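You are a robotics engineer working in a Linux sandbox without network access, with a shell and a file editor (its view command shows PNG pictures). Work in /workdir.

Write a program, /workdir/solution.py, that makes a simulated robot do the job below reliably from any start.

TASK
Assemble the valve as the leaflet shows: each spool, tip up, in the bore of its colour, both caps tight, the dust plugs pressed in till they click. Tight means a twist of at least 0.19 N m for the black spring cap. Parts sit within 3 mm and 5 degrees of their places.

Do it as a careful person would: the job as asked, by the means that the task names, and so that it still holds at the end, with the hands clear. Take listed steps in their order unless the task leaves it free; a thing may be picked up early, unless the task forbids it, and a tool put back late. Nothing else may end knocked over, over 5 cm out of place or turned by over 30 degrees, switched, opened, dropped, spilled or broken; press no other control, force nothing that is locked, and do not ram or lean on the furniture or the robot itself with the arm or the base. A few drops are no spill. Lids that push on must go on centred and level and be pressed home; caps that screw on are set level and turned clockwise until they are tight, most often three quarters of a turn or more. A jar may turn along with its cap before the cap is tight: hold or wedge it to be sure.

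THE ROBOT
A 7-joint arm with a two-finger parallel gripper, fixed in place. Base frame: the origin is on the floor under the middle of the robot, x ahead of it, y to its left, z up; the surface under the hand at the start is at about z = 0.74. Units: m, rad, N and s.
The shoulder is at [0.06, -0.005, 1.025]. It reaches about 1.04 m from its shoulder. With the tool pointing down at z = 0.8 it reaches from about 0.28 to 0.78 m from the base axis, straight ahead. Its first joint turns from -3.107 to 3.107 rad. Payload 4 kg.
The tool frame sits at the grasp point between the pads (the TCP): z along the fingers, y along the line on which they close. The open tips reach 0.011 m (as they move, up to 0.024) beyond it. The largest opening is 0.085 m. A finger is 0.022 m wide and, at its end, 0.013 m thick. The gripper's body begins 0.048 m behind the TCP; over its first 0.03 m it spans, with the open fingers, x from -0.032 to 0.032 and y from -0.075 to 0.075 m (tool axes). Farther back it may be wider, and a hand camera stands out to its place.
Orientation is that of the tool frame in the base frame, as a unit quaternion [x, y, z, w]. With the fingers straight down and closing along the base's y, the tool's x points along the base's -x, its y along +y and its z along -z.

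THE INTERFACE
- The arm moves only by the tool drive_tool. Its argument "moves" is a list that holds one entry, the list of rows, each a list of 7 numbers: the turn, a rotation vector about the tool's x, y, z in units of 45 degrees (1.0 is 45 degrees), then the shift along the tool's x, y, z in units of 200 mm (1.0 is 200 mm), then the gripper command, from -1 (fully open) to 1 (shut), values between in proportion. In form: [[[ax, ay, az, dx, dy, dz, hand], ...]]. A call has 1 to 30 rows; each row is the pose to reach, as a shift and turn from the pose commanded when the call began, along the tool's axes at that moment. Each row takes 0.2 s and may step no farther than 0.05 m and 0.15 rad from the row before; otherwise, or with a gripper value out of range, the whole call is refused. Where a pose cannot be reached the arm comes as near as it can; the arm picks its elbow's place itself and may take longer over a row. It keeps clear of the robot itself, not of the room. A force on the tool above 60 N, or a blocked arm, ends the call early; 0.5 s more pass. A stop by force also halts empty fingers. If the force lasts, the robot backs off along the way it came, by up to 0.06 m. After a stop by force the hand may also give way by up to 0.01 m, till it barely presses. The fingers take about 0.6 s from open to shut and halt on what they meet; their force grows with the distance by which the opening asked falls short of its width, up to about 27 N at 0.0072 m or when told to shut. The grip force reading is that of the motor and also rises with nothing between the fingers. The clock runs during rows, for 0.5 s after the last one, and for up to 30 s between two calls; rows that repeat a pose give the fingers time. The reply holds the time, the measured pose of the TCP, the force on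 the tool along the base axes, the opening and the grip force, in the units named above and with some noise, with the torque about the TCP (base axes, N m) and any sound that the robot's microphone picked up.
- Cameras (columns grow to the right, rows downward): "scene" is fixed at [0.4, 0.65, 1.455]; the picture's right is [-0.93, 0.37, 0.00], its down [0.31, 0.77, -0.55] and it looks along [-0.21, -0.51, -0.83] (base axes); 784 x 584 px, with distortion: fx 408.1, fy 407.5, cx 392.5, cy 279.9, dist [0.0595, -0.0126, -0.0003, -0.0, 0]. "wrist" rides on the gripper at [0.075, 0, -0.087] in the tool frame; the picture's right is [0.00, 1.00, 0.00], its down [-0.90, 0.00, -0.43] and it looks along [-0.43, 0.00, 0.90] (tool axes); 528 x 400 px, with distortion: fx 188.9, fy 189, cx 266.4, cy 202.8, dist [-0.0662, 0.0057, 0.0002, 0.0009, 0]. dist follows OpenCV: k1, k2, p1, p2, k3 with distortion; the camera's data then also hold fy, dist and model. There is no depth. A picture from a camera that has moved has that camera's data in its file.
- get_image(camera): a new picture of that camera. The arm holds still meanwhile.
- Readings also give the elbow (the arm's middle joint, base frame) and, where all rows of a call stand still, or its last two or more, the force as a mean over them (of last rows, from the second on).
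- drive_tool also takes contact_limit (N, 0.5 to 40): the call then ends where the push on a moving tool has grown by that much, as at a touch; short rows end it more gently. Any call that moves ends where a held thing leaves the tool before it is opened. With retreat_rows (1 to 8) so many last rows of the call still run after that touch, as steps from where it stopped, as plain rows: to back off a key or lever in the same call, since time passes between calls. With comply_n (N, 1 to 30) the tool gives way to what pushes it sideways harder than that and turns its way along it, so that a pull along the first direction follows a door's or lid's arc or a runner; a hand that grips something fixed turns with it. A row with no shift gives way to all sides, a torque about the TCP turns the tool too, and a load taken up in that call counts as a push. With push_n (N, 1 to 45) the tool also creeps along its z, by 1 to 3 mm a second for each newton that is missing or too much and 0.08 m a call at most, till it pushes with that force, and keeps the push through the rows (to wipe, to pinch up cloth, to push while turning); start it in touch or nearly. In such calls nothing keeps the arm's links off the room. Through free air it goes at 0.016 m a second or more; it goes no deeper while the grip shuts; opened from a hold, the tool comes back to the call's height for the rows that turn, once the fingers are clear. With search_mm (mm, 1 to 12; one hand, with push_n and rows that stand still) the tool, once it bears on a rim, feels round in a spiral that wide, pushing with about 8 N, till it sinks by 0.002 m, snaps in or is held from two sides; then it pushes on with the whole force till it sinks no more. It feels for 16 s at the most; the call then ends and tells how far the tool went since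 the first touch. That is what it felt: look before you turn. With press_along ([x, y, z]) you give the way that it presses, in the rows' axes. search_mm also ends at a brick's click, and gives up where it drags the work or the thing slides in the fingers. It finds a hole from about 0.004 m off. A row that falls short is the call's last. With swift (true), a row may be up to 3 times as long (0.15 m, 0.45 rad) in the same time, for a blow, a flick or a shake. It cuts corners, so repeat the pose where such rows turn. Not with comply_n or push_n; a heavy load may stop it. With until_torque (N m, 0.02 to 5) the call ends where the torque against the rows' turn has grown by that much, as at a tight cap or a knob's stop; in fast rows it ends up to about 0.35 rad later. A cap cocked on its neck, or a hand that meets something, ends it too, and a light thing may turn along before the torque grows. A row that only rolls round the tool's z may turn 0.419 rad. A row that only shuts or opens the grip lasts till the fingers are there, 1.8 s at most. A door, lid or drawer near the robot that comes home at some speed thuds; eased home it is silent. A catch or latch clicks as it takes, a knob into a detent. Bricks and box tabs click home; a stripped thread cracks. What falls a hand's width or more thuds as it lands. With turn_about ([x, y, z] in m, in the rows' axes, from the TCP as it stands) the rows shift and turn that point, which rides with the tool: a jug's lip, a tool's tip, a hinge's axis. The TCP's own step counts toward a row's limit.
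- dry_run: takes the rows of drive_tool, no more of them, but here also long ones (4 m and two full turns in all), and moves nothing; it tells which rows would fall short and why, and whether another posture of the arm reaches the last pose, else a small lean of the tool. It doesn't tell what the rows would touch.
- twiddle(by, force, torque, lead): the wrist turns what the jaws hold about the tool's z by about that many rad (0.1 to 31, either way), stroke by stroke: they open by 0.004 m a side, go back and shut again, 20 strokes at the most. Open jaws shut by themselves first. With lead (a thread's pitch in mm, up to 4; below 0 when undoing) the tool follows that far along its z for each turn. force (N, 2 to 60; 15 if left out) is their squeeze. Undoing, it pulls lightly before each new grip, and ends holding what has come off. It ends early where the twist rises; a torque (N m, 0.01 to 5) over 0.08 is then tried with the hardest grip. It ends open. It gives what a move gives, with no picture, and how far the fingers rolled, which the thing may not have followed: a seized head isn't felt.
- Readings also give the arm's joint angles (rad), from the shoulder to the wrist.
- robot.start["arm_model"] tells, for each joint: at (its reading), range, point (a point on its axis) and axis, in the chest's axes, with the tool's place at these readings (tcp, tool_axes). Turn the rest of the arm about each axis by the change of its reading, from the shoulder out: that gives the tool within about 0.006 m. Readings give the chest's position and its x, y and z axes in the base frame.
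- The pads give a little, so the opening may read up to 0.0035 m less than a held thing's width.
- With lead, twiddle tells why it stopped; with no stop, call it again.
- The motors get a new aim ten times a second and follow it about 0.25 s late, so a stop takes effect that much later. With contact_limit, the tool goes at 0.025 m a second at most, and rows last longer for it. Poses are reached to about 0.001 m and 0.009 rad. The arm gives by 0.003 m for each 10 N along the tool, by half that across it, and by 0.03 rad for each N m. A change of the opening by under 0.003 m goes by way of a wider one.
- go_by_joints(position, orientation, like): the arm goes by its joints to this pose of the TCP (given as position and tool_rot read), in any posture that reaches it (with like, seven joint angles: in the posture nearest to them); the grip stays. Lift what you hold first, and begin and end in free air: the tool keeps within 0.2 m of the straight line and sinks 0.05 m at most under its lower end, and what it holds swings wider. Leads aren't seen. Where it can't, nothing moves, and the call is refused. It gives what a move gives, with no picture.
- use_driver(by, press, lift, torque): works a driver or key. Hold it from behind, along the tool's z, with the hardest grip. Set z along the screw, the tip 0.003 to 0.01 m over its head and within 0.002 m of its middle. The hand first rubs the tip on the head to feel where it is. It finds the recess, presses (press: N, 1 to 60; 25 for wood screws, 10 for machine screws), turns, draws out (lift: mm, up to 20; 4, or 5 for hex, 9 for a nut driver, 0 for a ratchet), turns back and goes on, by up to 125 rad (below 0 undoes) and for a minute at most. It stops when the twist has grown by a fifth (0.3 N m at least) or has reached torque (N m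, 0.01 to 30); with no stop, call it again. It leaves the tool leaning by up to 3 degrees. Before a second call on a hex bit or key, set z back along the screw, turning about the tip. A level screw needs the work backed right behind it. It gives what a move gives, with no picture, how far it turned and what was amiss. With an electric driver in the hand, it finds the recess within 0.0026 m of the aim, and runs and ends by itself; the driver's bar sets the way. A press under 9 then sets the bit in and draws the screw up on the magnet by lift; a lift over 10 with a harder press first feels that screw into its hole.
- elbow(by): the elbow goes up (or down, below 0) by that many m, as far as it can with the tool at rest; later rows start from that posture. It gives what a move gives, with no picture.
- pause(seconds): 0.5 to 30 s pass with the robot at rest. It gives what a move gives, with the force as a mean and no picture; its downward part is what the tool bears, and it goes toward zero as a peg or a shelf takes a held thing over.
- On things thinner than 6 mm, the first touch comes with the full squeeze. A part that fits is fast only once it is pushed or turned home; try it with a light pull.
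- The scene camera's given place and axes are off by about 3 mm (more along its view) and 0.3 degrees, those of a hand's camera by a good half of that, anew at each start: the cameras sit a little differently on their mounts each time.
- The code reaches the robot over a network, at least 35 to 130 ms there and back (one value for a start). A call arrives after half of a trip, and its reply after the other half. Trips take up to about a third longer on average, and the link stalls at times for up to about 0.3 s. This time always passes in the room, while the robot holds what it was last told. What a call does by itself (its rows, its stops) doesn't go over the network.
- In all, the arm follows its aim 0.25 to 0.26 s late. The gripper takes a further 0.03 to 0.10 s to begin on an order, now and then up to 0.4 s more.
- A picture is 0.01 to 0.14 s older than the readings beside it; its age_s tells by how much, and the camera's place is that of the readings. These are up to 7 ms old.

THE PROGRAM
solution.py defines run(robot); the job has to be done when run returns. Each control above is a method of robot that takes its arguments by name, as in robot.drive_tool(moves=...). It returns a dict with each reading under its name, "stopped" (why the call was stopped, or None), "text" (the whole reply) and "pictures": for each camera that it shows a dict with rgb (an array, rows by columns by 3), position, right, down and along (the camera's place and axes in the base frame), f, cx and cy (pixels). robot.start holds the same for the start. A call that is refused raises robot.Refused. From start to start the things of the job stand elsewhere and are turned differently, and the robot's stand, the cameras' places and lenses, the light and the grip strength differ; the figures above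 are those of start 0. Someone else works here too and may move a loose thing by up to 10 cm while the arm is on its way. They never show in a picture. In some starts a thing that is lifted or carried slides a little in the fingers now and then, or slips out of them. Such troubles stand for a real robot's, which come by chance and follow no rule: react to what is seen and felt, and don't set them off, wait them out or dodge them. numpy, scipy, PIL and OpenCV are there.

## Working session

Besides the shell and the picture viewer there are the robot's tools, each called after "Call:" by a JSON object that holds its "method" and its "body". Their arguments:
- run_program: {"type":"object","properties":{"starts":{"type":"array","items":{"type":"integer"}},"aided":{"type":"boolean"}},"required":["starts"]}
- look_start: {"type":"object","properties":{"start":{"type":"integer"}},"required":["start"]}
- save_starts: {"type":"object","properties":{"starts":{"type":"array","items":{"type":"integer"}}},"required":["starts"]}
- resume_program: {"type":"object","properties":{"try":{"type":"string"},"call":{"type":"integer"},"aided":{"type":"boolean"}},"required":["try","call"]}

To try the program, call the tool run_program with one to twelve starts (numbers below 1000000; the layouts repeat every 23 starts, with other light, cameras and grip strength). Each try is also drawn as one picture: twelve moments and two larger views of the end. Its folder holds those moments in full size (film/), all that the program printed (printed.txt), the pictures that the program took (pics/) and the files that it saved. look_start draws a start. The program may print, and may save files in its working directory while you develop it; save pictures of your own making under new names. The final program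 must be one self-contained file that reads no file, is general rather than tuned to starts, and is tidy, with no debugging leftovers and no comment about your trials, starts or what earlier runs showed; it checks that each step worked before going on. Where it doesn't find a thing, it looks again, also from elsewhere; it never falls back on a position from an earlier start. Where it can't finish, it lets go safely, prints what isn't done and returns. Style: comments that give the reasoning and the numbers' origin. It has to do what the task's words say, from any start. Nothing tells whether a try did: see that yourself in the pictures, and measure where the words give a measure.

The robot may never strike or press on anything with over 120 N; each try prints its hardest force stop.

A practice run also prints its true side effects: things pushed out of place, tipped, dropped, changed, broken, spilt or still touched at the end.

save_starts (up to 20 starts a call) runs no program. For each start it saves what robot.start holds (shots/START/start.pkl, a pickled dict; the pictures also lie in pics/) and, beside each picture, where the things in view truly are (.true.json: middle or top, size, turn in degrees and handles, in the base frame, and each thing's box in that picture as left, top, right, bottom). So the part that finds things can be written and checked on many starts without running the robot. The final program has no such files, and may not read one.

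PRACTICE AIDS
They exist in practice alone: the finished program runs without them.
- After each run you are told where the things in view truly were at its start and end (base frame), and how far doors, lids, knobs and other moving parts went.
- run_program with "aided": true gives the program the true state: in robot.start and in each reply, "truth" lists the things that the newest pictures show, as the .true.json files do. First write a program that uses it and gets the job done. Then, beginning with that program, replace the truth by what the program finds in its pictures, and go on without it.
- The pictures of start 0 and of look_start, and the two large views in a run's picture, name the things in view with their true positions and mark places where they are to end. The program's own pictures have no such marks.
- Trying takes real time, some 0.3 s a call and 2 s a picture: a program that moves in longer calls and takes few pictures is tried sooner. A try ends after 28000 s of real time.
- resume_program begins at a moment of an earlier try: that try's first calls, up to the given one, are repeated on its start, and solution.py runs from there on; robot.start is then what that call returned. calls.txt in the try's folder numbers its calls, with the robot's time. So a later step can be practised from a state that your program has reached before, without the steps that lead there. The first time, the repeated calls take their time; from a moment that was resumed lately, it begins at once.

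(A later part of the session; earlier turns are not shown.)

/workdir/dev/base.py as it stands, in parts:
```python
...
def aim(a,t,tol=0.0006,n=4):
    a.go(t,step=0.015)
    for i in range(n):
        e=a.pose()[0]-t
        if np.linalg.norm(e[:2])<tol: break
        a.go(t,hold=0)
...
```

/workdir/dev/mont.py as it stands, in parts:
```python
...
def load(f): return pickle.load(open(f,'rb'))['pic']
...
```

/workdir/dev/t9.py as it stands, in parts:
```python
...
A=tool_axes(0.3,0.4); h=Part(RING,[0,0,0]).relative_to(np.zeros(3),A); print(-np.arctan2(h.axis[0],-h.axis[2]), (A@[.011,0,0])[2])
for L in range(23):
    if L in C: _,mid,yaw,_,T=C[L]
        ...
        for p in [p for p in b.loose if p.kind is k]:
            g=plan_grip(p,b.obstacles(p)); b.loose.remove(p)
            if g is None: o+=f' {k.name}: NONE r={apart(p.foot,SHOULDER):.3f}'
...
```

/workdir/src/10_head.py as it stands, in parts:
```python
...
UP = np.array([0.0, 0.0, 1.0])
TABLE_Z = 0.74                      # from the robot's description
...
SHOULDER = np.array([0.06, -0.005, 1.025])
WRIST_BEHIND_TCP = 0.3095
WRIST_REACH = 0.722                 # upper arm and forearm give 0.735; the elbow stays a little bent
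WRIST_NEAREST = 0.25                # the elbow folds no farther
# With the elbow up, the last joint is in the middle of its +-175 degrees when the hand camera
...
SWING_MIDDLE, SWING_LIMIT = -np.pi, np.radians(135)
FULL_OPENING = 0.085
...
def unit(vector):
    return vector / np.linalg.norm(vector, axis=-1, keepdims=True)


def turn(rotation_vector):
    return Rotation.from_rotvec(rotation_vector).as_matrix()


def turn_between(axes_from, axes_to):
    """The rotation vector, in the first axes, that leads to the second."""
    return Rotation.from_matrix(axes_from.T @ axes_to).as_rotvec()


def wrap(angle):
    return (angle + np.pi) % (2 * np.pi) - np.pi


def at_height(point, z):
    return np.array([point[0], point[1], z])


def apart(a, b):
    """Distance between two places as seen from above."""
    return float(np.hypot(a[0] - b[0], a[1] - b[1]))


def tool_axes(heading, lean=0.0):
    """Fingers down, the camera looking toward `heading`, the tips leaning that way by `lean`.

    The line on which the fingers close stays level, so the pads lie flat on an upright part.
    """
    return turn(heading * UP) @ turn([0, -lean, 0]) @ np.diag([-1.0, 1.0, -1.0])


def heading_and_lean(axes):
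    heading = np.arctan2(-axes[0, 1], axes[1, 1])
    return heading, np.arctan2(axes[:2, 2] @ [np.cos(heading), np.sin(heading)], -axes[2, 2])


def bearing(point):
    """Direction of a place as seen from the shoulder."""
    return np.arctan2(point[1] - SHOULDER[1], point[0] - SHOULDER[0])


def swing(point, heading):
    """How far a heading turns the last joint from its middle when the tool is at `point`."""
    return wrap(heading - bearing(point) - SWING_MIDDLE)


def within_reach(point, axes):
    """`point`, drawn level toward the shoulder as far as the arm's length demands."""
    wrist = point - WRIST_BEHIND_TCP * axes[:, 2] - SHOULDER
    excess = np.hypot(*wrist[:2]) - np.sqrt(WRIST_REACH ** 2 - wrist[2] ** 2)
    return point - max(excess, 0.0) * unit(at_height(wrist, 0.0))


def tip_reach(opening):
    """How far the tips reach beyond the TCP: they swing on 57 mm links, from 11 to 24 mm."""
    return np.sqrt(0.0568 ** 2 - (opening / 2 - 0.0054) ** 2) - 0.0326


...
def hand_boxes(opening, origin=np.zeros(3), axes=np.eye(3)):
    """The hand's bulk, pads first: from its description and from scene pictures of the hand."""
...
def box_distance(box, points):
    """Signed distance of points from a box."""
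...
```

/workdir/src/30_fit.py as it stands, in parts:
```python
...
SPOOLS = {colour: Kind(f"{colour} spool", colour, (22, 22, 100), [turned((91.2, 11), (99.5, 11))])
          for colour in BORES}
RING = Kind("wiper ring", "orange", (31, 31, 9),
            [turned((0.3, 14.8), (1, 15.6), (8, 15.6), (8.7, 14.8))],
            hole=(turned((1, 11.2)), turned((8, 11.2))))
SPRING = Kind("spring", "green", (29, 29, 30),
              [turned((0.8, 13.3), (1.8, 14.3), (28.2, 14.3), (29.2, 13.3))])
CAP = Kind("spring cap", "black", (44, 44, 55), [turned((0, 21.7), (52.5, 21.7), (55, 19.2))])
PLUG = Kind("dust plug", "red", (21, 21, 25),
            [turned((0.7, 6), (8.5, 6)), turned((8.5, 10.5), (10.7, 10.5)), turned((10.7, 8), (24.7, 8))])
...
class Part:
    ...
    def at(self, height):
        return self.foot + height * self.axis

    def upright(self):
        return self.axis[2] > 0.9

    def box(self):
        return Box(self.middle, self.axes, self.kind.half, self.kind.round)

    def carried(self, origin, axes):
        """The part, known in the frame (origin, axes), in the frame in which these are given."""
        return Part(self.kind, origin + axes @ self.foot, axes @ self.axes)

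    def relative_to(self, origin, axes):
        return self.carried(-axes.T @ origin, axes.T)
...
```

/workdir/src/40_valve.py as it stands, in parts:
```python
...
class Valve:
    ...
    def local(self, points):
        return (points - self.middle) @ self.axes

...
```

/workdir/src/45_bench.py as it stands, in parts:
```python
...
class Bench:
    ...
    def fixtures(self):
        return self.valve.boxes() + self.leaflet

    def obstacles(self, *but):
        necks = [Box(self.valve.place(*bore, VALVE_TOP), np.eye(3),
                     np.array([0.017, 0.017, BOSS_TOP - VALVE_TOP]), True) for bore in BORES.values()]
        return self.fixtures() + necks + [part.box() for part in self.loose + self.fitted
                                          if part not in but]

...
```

```bash
cd /workdir && cat > src/50_arm.py <<'E'
# ---------------------------------------------------------------------------- the arm

SIDE_GIVE = 0.00015                 # m for each N across the tool, from the robot's description


class Trouble(Exception):
    """A step didn't work; the text says what was seen or felt."""


class Arm:
    """Turns goals in the base frame into rows, and keeps track of the commanded pose."""

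    def __init__(self, robot):
        self.robot = robot
        self.reply = robot.start
        self.offset = np.zeros(3)   # by which the readings differ from the camera's places
        self.aim, self.aim_axes = self.pose()
        self.opening = FULL_OPENING
        self.gripped = None         # the width of what the fingers hold
        self.heard = ""

    def pose(self):
        return (np.array(self.reply["position"], float) - self.offset,
                Rotation.from_quat(self.reply["tool_rot"]).as_matrix())

    def force(self):
        return np.array(self.reply.get("mean force", self.reply["wrist_force"]), float)

    def take_over(self, reply):
        """Go on from where a call left the tool that didn't end on its aim."""
        self.reply = reply
        self.aim, self.aim_axes = self.pose()

    def drive(self, poses, **options):
        """Run through poses (point, axes), one row each.  True if the tool got to the last."""
        command = float(np.clip(1 - 2 * self.opening / FULL_OPENING, -1, 1))
        for first in range(0, len(poses), 30):
            batch = poses[first:first + 30]
            rows = [[*(turn_between(self.aim_axes, axes) / (np.pi / 4)).tolist(),
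                     *(self.aim_axes.T @ (point - self.aim) / 0.2).tolist(), command]
                    for point, axes in batch]
            self.reply = self.robot.drive_tool(moves=[rows], **options)
            self.heard += str(self.reply.get("heard", ""))
            stop, point, goal = self.reply["stopped"] or "", self.pose()[0], batch[-1][0]
            # The arm strays by up to 4 mm; more than that means the aim is no longer known.
            arrived = not stop and np.linalg.norm(point - goal) < 0.012
            if "row's line" in stop:
                way = unit(goal - self.aim + 1e-9)
                self.aim = self.aim + way * ((point - self.aim) @ way)
            elif arrived:
                self.aim, self.aim_axes = batch[-1]
                if np.linalg.norm(point - goal) > 0.004:
                    self.aim = point
            else:
                self.take_over(self.reply)
            if self.gripped and ("left the tool" in stop or self.reply["grip_width"] < self.gripped / 2):
                self.gripped = None
                raise Trouble("it slipped out of the fingers")
            if not arrived:
                return False
        return True

    def line(self, point, axes=None, step=0.03, rest=0, **options):
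        """Go straight to a pose in rows of `step`, then stand still for `rest` rows."""
        axes = self.aim_axes if axes is None else axes
        shift, spin = point - self.aim, turn_between(self.aim_axes, axes)
        count = int(np.ceil(max(np.linalg.norm(shift) / step, np.linalg.norm(spin) / 0.12, 0.5)))
        poses = [(self.aim + shift * t, self.aim_axes @ turn(spin * t))
                 for t in np.arange(1, count + 1) / count]
        return self.drive(poses + poses[-1:] * rest, **options)

    def plumb(self, point, step=0.01, rest=0, **options):
        """Go up or down to a place, keeping over it as far as the arm's length allows."""
        count = int(np.ceil(abs(point[2] - self.aim[2]) / step + 1e-6))
        poses = [(within_reach(at_height(point, z), self.aim_axes), self.aim_axes)
                 for z in np.linspace(self.aim[2], point[2], count + 1)[1:]]
        return self.drive(poses + poses[-1:] * rest, **options)

    def travel(self, point, heading, lean, height):
        """Rise to `height`, cross over to the pose, come down on it and let the arm settle.

        The heading is blended as the last joint's angle, so that joint never meets its end.
        Start and end are eased, which spares a held part and lets the arm settle sooner.
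        """
        start = self.aim
        start_heading, start_lean = heading_and_lean(self.aim_axes)
        joint = self.reply["joint angles"][6]
        start_swing = joint + wrap(swing(start, start_heading) - joint)
        corners = np.array([
            [*start, start_swing, start_lean],
            [*start[:2], max(start[2], height), start_swing, start_lean],
            [*point[:2], max(point[2], height), swing(point, heading), lean],
            [*point, swing(point, heading), lean]])
        # Rows may be 0.05 m and 0.15 rad long; the bearing's own change takes up the rest.
        rows = np.max(np.abs(np.diff(corners, axis=0)) / [0.026, 0.026, 0.026, 0.11, 0.07], axis=1)
        marks = np.concatenate([[0], np.cumsum(np.ceil(rows - 0.05).clip(1e-6))])
        times = np.unique(np.concatenate([np.arange(1, marks[-1]), [0.3, marks[-1] - 0.3]]).clip(0))
        poses, last = [], (self.aim, self.aim_axes)
        for t in [*times, marks[-1]]:
            *place, spin, tilt = [np.interp(t, marks, column) for column in corners.T]
            axes = tool_axes(bearing(place) + SWING_MIDDLE + spin, tilt)
            place = within_reach(np.array(place), axes)
            shift, twist = place - last[0], turn_between(last[1], axes)
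            count = int(max(np.linalg.norm(shift) / 0.048, np.linalg.norm(twist) / 0.145)) + 1
            poses += [(last[0] + shift * k / count, last[1] @ turn(twist * k / count))
                      for k in range(1, count + 1)]
            last = (place, axes)
        if not self.drive(poses + poses[-1:] * 3):
            raise Trouble(f"the arm didn't get there ({self.reply['stopped'] or 'out of reach'})")

    def set_opening(self, opening):
        """Open or shut the fingers on the spot; the call lasts till they are there."""
        self.opening, self.gripped = opening, None
        self.drive([(self.aim, self.aim_axes)])
        return self.reply["grip_width"]

    def centre(self, point, lever=np.zeros(3), tolerance=0.0006, tries=3):
        """Bring a point that rides on the tool, `lever` from the TCP, to `point`.

        The joints stick and slip by up to a millimetre.  The readings show what is left, and it
        is put down to the aim, so that the next moves keep the correction.
        """
        goal = point - self.aim_axes @ lever
        self.line(goal, step=0.006, rest=1)
        for _ in range(tries):
            tcp, axes = self.pose()
            miss = point - tcp - axes @ lever
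            if np.hypot(*miss[:2]) < tolerance and abs(miss[2]) < 0.001:
                break
            self.aim = self.aim - 0.8 * miss
            self.line(goal, rest=1)

    def feel_down(self, force):
        """Let the arm feel round for a hole under the held part and push the part in."""
        self.drive([(self.aim, self.aim_axes)] * 5, push_n=force, search_mm=3,
                   press_along=(self.aim_axes.T @ -UP).tolist())
        self.aim = self.pose()[0]

    def ease(self):
        """Give way to what pushes the hand aside."""
        self.line(self.aim, rest=3)
        self.line(self.aim + SIDE_GIVE * at_height(self.force(), 0.0), rest=1)


E
cat > src/60_plan.py <<'E'
# ---------------------------------------------------------------------------- grips

# How the pads take each kind: its width there; the heights over its foot at which the tips may
# end, the best first; and how far from its foot it is taken when it lies.  The heights leave room
# for the seat: a spool sinks 74 mm into its bore, and a plug's tips stay over its flange.  A lying
# part is taken so that its foot, not a pad, meets the table when it is stood up.
Hold = namedtuple("Hold", "width heights station")
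HOLDS = {**{kind: Hold(0.022, [0.077], 0.062) for kind in SPOOLS.values()},
         RING: Hold(0.031, [0.002, 0.0045], 0.018), SPRING: Hold(0.029, [0.005, 0.017], 0.021),
         CAP: Hold(0.044, [0.026, 0.036], 0.034), PLUG: Hold(0.016, [0.012, 0.016], 0.024)}
PAD_HALF_WIDTH = 0.011
LEANS = np.radians([0, -7, 7, -14, 14, -21, 21, -28, 28, -35, 35])
# A part is turned by a quarter when it is taken leaning one way and set down leaning the other.
TURNING_LEANS = np.radians([-50, -45, -41, 41, 45, 50])
MOST_LEAN = np.radians(56)
SWINGS = np.linspace(-SWING_LIMIT, SWING_LIMIT, 37)

Grip = namedtuple("Grip", "point heading lean opening room")


@lru_cache(maxsize=None)
def hand_skin(opening):
    """Points on the hand's boxes, 4 mm apart on the pads and 10 mm or more elsewhere."""
    points = []
    for index, box in enumerate(hand_boxes(opening)):
        counts = np.ceil(2 * box.half / (0.004 if index < 2 else 0.010)).clip(1, 10).astype(int) + 1
        grid = np.stack(np.meshgrid(*(np.linspace(-1, 1, n) for n in counts)), axis=-1).reshape(-1, 3)
        points.append(box.centre + grid[np.abs(grid).max(axis=1) == 1] * box.half)
    return np.concatenate(points)


def room_for_hand(point, axes, opening, obstacles):
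    """The least distance from the hand to anything.

    Everything here is widest at its foot, so the way straight down to a pose has no less room.
    """
    skin = hand_skin(round(opening, 3))
    points = point + skin @ axes.T
    room = points[skin[:, 2] < -0.02, 2].min() - TABLE_Z
    for box in obstacles:
        if box_distance(box, point) < 0.3:
            room = min(room, box_distance(box, points).min())
    return room


def reachable(point, axes):
    """Whether the arm, elbow up, gets to a pose with every joint well inside its range."""
    wrist = point - WRIST_BEHIND_TCP * axes[:, 2] - SHOULDER
    span = np.linalg.norm(wrist)
    if span > WRIST_REACH or np.hypot(*wrist[:2]) < WRIST_NEAREST:
        return False
    hinge = unit(np.cross(UP, wrist))
    droop = np.arccos((span ** 2 + FOREARM ** 2 - UPPER_ARM ** 2) / (2 * span * FOREARM))
    forearm = turn(droop * hinge) @ wrist / span
    bend, pivot = np.arccos(forearm @ axes[:, 2]), unit(np.cross(forearm, axes[:, 2]) + 1e-9)
    # A nearly straight wrist spins its joints; 2.1 rad is its limit; the last joint needs a margin.
    return 0.3 < bend < 1.95 and pivot @ hinge > -0.2 and -pivot @ axes[:, 1] > np.cos(np.radians(150))


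def roomiest(choices, obstacles):
    """Of (cost, point, heading, lean, opening), the cheapest once want of room is priced in."""
    best, least = None, np.inf
    for cost, point, heading, lean, opening in sorted(choices, key=lambda choice: choice[0]):
        if cost >= least:
            break
        axes = tool_axes(heading, lean)
        if abs(swing(point, heading)) < SWING_LIMIT + 0.3 \
                and reachable(point, axes) and reachable(point + 0.05 * UP, axes):
            room = room_for_hand(point, axes, opening, obstacles)
            # Room counts up to 8 mm, and far more below the 2.5 mm that the arm may stray.
            cost += 150 * max(0.008 - room, 0) + 1500 * max(0.0025 - room, 0)
            if cost < least:
                best, least = Grip(point, heading, lean, opening, room), cost
    return best


def upright_lean(axis):
    """The lean of the hand at which a part stands upright whose axis is given in the tool's frame."""
    return np.arctan2(-axis[0], -axis[2])


def setting_down(axis):
    """The hand's lean that sets a held part down best, and the quarter turns it then lacks."""
    options = [(abs(quarters), wrap(upright_lean(axis) - quarters * np.pi / 2)) for quarters in (0, 1, -1, 2)]
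    return next((lean, quarters) for quarters, lean in options if abs(lean) < MOST_LEAN)


def plan_grip(part, obstacles):
    """How to take a part: fingers down if it stands and there is room and reach, else leaning."""
    width, heights, station = HOLDS[part.kind]
    base, leans = part.foot, LEANS
    headings = bearing(part.foot) + SWING_MIDDLE + SWINGS
    if not part.upright():
        leans, width = np.append(LEANS, TURNING_LEANS), 2 * part.kind.radius
        base, heights = part.at(part.kind.height), [max(part.kind.height - 0.016, 0.002)]
    if part.lying():
        base, heights = part.at(station) - part.kind.radius * UP, [max(part.kind.radius - 0.013, 0.002)]
        headings = np.arctan2(part.axis[1], part.axis[0]) + np.array([0, np.pi])
    choices = []
    for lean, heading, (rank, height), offset, gap in product(
            leans, headings, enumerate(heights), (0, -0.005, 0.005), (0.008, 0.003)):
        if lean and offset:
            continue
        axes = tool_axes(heading, lean)
        cost = (4 * abs(lean) if part.upright() else abs(lean) + 4 * setting_down(part.axis @ axes)[1]) \
            + 0.15 * abs(swing(base, heading)) + 0.8 * rank + 0.5 * (gap < 0.005) + 0.9 * bool(offset)
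        # A leaning pad meets the part near its lower corner, so that it still covers some height.
        offset += 0.75 * PAD_HALF_WIDTH * np.sin(2 * lean)
        rise = height + (PAD_HALF_WIDTH - abs(offset)) * abs(np.sin(lean))
        point = base + rise * UP - axes @ [offset, 0, tip_reach(width)]
        choices.append((cost, point, heading, lean, min(width + 2 * gap, FULL_OPENING)))
    return roomiest(choices, obstacles)


def plan_placing(held, foot, obstacles):
    """How to hold the hand so that a held part, known in the tool's frame, stands at `foot`."""
    lean, choices = upright_lean(held.axis), []
    for spin in SWINGS:
        heading = bearing(foot) + SWING_MIDDLE + spin
        choices.append((0.15 * abs(spin), foot - tool_axes(heading, lean) @ held.foot, heading, lean,
                        HOLDS[held.kind].width + 0.010))
    return roomiest(choices, obstacles)


def plan_parking(held, bench, near):
    """How to set a held part down on free table, as upright as its grip allows."""
    lean, quarters = setting_down(held.axis)
    spots, clearances = bench.free_spots()
    choices = []
    for spot, clearance in zip(spots, clearances):
        # 0.5 m from the shoulder the hand can lean both ways; 0.1 m of clearance lets it.
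        cost = 2 * apart(spot, near) + 6 * abs(apart(spot, SHOULDER) - 0.5) + 40 * max(0.1 - clearance, 0)
        for spin in SWINGS[::2]:
            heading = bearing(spot) + SWING_MIDDLE + spin
            axes = tool_axes(heading, lean)
            part = held.carried(np.zeros(3), axes)
            point = at_height(spot - part.middle, TABLE_Z - part.bottom())
            # What is still to be turned must lie so that the hand can lean over its top end.
            later = tool_axes(heading, -np.pi / 4 * np.sign(part.axis[:2] @ [np.cos(heading), np.sin(heading)]))
            if quarters == 0 or reachable(point, later):
                choices.append((cost + 0.15 * abs(spin), point, heading, lean,
                                min(2 * held.kind.radius + 0.012, FULL_OPENING)))
    return roomiest(choices, bench.obstacles())


E
python3 - <<'E'
import re
p='/workdir/src/10_head.py'; s=open(p).read()
s=s.replace("""WRIST_BEHIND_TCP = 0.3095
WRIST_REACH = 0.722                 # upper arm and forearm give 0.735; the elbow stays a little bent
""","""UPPER_ARM, FOREARM, WRIST_BEHIND_TCP = 0.421, 0.314, 0.3095
WRIST_REACH = 0.722                 # the elbow stays a little bent
""")
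open(p,'w').write(s)
p='/workdir/src/30_fit.py'; s=open(p).read()
s=s.replace("""        return self.axis[2] > 0.9

""","""        return self.axis[2] > 0.9

    def lying(self):
        return abs(self.axis[2]) <= 0.9

    def bottom(self):
        \"\"\"The height of a round part's lowest point.\"\"\"
        return self.middle[2] - self.kind.half[2] * abs(self.axis[2]) - self.kind.radius * np.hypot(*self.axis[:2])

""")
open(p,'w').write(s)
E
python3 - <<'E'
import pickle,numpy as np
S=pickle.load(open('/workdir/shots/1/start.pkl','rb'))
for j in (S['arm_model']['joints'] if 'joints' in S['arm_model'] else [S['arm_model']]): print(j)
E
cat dev/base.py | head -30
```

```text
{'at': [1.3371, 0.28327, 0.00105, 1.50412, -0.00035, 1.35455, 1.80572], 'range': [[-3.05433, 3.05433], [-2.19911, 2.19911], [-3.05433, 3.05433], [0.03491, 2.53073], [-3.05433, 3.05433], [-2.04204, 2.04204], [-3.05433, 3.05433]], 'point': [[0.06, 0.0, -0.1284], [0.0652, -0.0012, 0.0], [0.085, 0.0545, 0.202], [0.0924, 0.1131, 0.404], [0.1336, 0.3126, 0.3592], [0.1575, 0.4133, 0.3365], [0.1573, 0.4133, 0.169]], 'axis': [[0.0, 0.0, 1.0], [-0.9728, 0.2315, 0.0], [-0.0647, -0.2718, -0.9602], [-0.9726, 0.2325, -0.0003], [-0.2271, -0.9499, 0.2147], [-0.9726, 0.2326, 0.0], [0.0001, 0.0001, 1.0]], 'slides': [False, False, False, False, False, False, False], 'tcp': [0.1573, 0.4133, 0.027], 'tool_axes': [[-1.0, -0.0002, 0.0001], [-0.0002, 1.0, -0.0001], [-0.0001, -0.0001, -1.0]]}
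import numpy as np, cv2, pickle, time
from scipy.spatial.transform import Rotation as Rot

def pose(r):
    return np.array(r['position'],float), Rot.from_quat(r['tool_rot']).as_matrix()
def down(yaw, tilt=0.0):
    # yaw: heading in which the hand camera looks; tilt: fingers lean toward that heading
    return Rot.from_euler('z',yaw).as_matrix() @ Rot.from_euler('y',-tilt).as_matrix() @ np.diag([-1.,1,-1])
def Kd(p):
    return np.array([[p['f'],0,p['cx']],[0,p['fy'],p['cy']],[0,0,1.]]), np.array(p['dist'],float)
def camR(p):
    return np.array([p['right'],p['down'],p['along']],float)
def project(p,X):
    X=np.atleast_2d(X); Y=(X-p['position'])@camR(p).T
    K,d=Kd(p)
    return cv2.projectPoints(Y.reshape(-1,1,3),np.zeros(3),np.zeros(3),K,d)[0].reshape(-1,2)
def ray(p,uv):
    K,d=Kd(p)
    n=cv2.undistortPointsIter(np.array(uv,float).reshape(-1,1,2),K,d,None,None,(3,30,1e-9)).reshape(-1,2)
    return np.c_[n,np.ones(len(n))]@camR(p)
def onplane(p,uv,z):
    v=ray(p,uv); o=np.array(p['position'])
    return o+v*((z-o[2])/v[:,2])[:,None]
def triang(obs):
    A=np.zeros((3,3));b=np.zeros(3)
    for p,uv in obs:
        v=ray(p,uv)[0]; v/=np.linalg.norm(v); M=np.eye(3)-np.outer(v,v); A+=M;b+=M@np.array(p['position'])
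    return np.linalg.solve(A,b)

class Arm:
```

```bash
cd /workdir && sed -i "s/^A=tool_axes.*//; s/for L in range(23):/for L in (map(int,sys.argv[1:]) if sys.argv[1:] else range(23)):/" dev/t9.py && cat >> dev/t9.py <<'E'
    if sys.argv[1:]:
        for t in T: print('   ',t['name'],b.valve.local(np.array(t['centre']))*1e3,t['yaw']-round(np.degrees(b.valve.yaw)))
E
python3 dev/t9.py 2>&1 | cut -c1-260; python3 dev/t9.py 22 | tail -16
```

```text
0 2s 
1 2s  | blue spool r0.78 lean-21 sw0 room24.2 | yellow spool r0.82 lean-28 sw0 room56.2 | spring r0.78 lean-14 sw0 room15.3
2 2s  | blue spool r0.73 lean-7 sw0 room21.9 | yellow spool r0.74 lean-14 sw0 room56.3 | spring cap r0.73 lean-7 sw0 room43.3
3 3s  | blue spool r0.74 lean-14 sw0 room24.9 | yellow spool r0.75 lean-14 sw0 room56.3 | spring cap r0.79 lean-14 sw0 room48.5
4 2s 
5 3s  | blue spool r0.72 lean-7 sw0 room39.6 | yellow spool r0.78 lean-21 sw0 room56.3 | wiper ring r0.49 lean-7 sw-68 room8.1
6 3s  | spring r0.31 lean7 sw0 room8.9 | dust plug r0.52 lean7 sw0 room10.7
7 3s  | wiper ring r0.85 lean-28 sw0 room36.7
8 3s  | blue spool r0.71 lean-7 sw0 room28.5 | yellow spool r0.76 lean-14 sw0 room56.3 | dust plug r0.73 lean-7 sw0 room61.1
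9 4s  | yellow spool r0.71 lean-7 sw0 room56.4 | wiper ring r0.84 lean-28 sw0 room36.7 | dust plug r0.49 lean-7 sw-53 room3.5
10 5s  | spring cap r0.43 lean-7 sw23 room3.4
11 3s  | wiper ring r0.50 lean-7 sw15 room8.0 | spring cap r0.77 lean-14 sw0 room49.7 | dust plug r0.81 lean-21 sw0 room56.6
12 2s  | yellow spool r0.74 lean-14 sw0 room137.8
13 2s  | wiper ring r0.79 lean-14 sw0 room42.6
14 3s  | wiper ring r0.81 lean-21 sw0 room39.9 | dust plug r0.61 lean7 sw0 room5.4
15 2s  | blue spool r0.76 lean-14 sw0 room22.0 | yellow spool r0.76 lean-14 sw0 room56.3
16 2s  | wiper ring r0.76 lean-14 sw0 room24.5
17 1s  | blue spool r0.72 lean-7 sw0 room30.9 | yellow spool r0.78 lean-21 sw0 room134.8 | spring r0.75 lean-7 sw0 room43.8
18 2s  | yellow spool r0.70 lean-7 sw0 room56.4 | wiper ring r0.78 lean-14 sw0 room20.7
19 3s  | yellow spool r0.74 lean-7 sw0 room136.9 | spring r0.62 lean7 sw0 room5.4
20 2s  | blue spool r0.74 lean-14 sw0 room21.6 | yellow spool r0.74 lean-14 sw0 room64.3 | wiper ring r0.79 lean-14 sw0 room42.6 | spring r0.52 lean-7 sw-15 room11.3
21 1s  | spring r0.73 lean-7 sw0 room22.2 | spring cap r0.72 lean-7 sw0 room68.4 | dust plug r0.67 lean7 sw0 room12.0
22 8s  | blue spool r0.74 lean-14 sw0 room23.5 | yellow spool r0.75 lean-14 sw0 room137.8 | wiper ring r0.72 lean0 sw-30 room-1.6
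22 6s  | blue spool r0.74 lean-14 sw0 room23.5 | yellow spool r0.75 lean-14 sw0 room137.8 | wiper ring r0.72 lean0 sw-30 room-1.6
    blue-tipped spool [-267.  -42.  803.] 35.0
    orange wiper ring [-60.  66. 744.] 71.0
    green spring [ 156. -221.  755.] 48.0
    yellow-tipped spool [-324.  -82.  803.] 35.0
    green spring [ 278. -207.  755.] 34.0
    black spring cap [ 414. -155.  767.] 85.0
    black spring cap [  68. -192.  767.] -49.0
    red dust plug [ 109. -101.  752.] 203.0
    red dust plug [182. -50. 752.] 166.0
    red dust plug [118.  63. 752.] 56.0
    dust plug rack [ 223. -144.  749.] 0.0
```

```bash
cd /workdir && cat > dev/t14.py <<'E'
import sys; sys.argv=['',]
src=open('dev/t9.py').read().replace("for L in (map(int,sys.argv[1:]) if sys.argv[1:] else range(23)):","for L in [22]:").replace("            g=plan_grip","""            if k is RING and apart(p.foot,b.valve.middle)<.1:
                print('r',apart(p.foot,SHOULDER),'leaflet foot',b.valve.local(b.leaflet[0].centre-b.leaflet[0].axes@[0,.0575,.164]))
                for lean in (0,-4,-7):
                  for hd in (-100,-90,-80):
                    h=b.valve.yaw+np.radians(hd+180); A=tool_axes(h,np.radians(lean)); pt=p.at(.002)-A@[0,0,tip_reach(.031)]; sk=pt+hand_skin(.041)@A.T
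                    print(lean,hd,'sw%.0f'%np.degrees(swing(pt,h)),np.linalg.norm(pt-.3095*A[:,2]-SHOULDER).round(3),[round(box_distance(x,sk).min()*1e3) for x in b.obstacles(p) if box_distance(x,sk).min()<.02],[round(box_distance(x,sk).min()*1e3) for x in b.fixtures()])
                    h+=np.pi; A=tool_axes(h,-np.radians(lean)); pt=p.at(.002)-A@[0,0,tip_reach(.031)]; sk=pt+hand_skin(.041)@A.T
                    print('      flip','sw%.0f'%np.degrees(swing(pt,h)),[round(box_distance(x,sk).min()*1e3) for x in b.obstacles(p) if box_distance(x,sk).min()<.02],[round(box_distance(x,sk).min()*1e3) for x in b.fixtures()])
            g=plan_grip""")
exec(src)
E
python3 dev/t14.py
```

```text
Traceback (most recent call last):
  File "/workdir/dev/t14.py", line 11, in <module>
    exec(src)
    ~~~~^^^^^
  File "<string>", line 19, in <module>
IndexError: list index out of range
```

```bash
cd /workdir && sed -i "s/,'leaflet foot',b.valve.local(b.leaflet\[0\].centre-b.leaflet\[0\].axes@\[0,.0575,.164\]))/)/" dev/t14.py && python3 dev/t14.py
```

```text
r 0.7155200905635005
0 -100 sw146 0.717 [-3, 13, 5] [-3, 34]
      flip sw-34 [-3, 13, 3] [-3, 34]
0 -90 sw156 0.717 [3, 14, -6] [3, 40]
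      flip sw-24 [3, 15, -1] [3, 40]
0 -80 sw166 0.717 [1, 14, -5] [1, 34]
      flip sw-14 [1, 15, 1] [1, 34]
-4 -100 sw146 0.737 [2, 18, 6] [2, 34]
      flip sw-34 [2, 18, 8] [2, 34]
-4 -90 sw156 0.738 [9, 18, -6] [9, 40]
      flip sw-24 [9, 19, 7] [9, 40]
-4 -80 sw166 0.74 [6, 18, -7] [6, 34]
      flip sw-14 [6, 19, 9] [6, 34]
-7 -100 sw146 0.751 [6, 5] [6, 35]
      flip sw-34 [6, 12] [6, 35]
-7 -90 sw156 0.754 [13, -3] [13, 40]
      flip sw-24 [13, 13] [13, 40]
-7 -80 sw166 0.756 [10, -2] [10, 35]
      flip sw-14 [10, 15] [10, 35]
22 13s  | blue spool r0.74 lean-14 sw0 room23.5 | yellow spool r0.75 lean-14 sw0 room137.8 | wiper ring r0.72 lean0 sw-30 room-1.6
```

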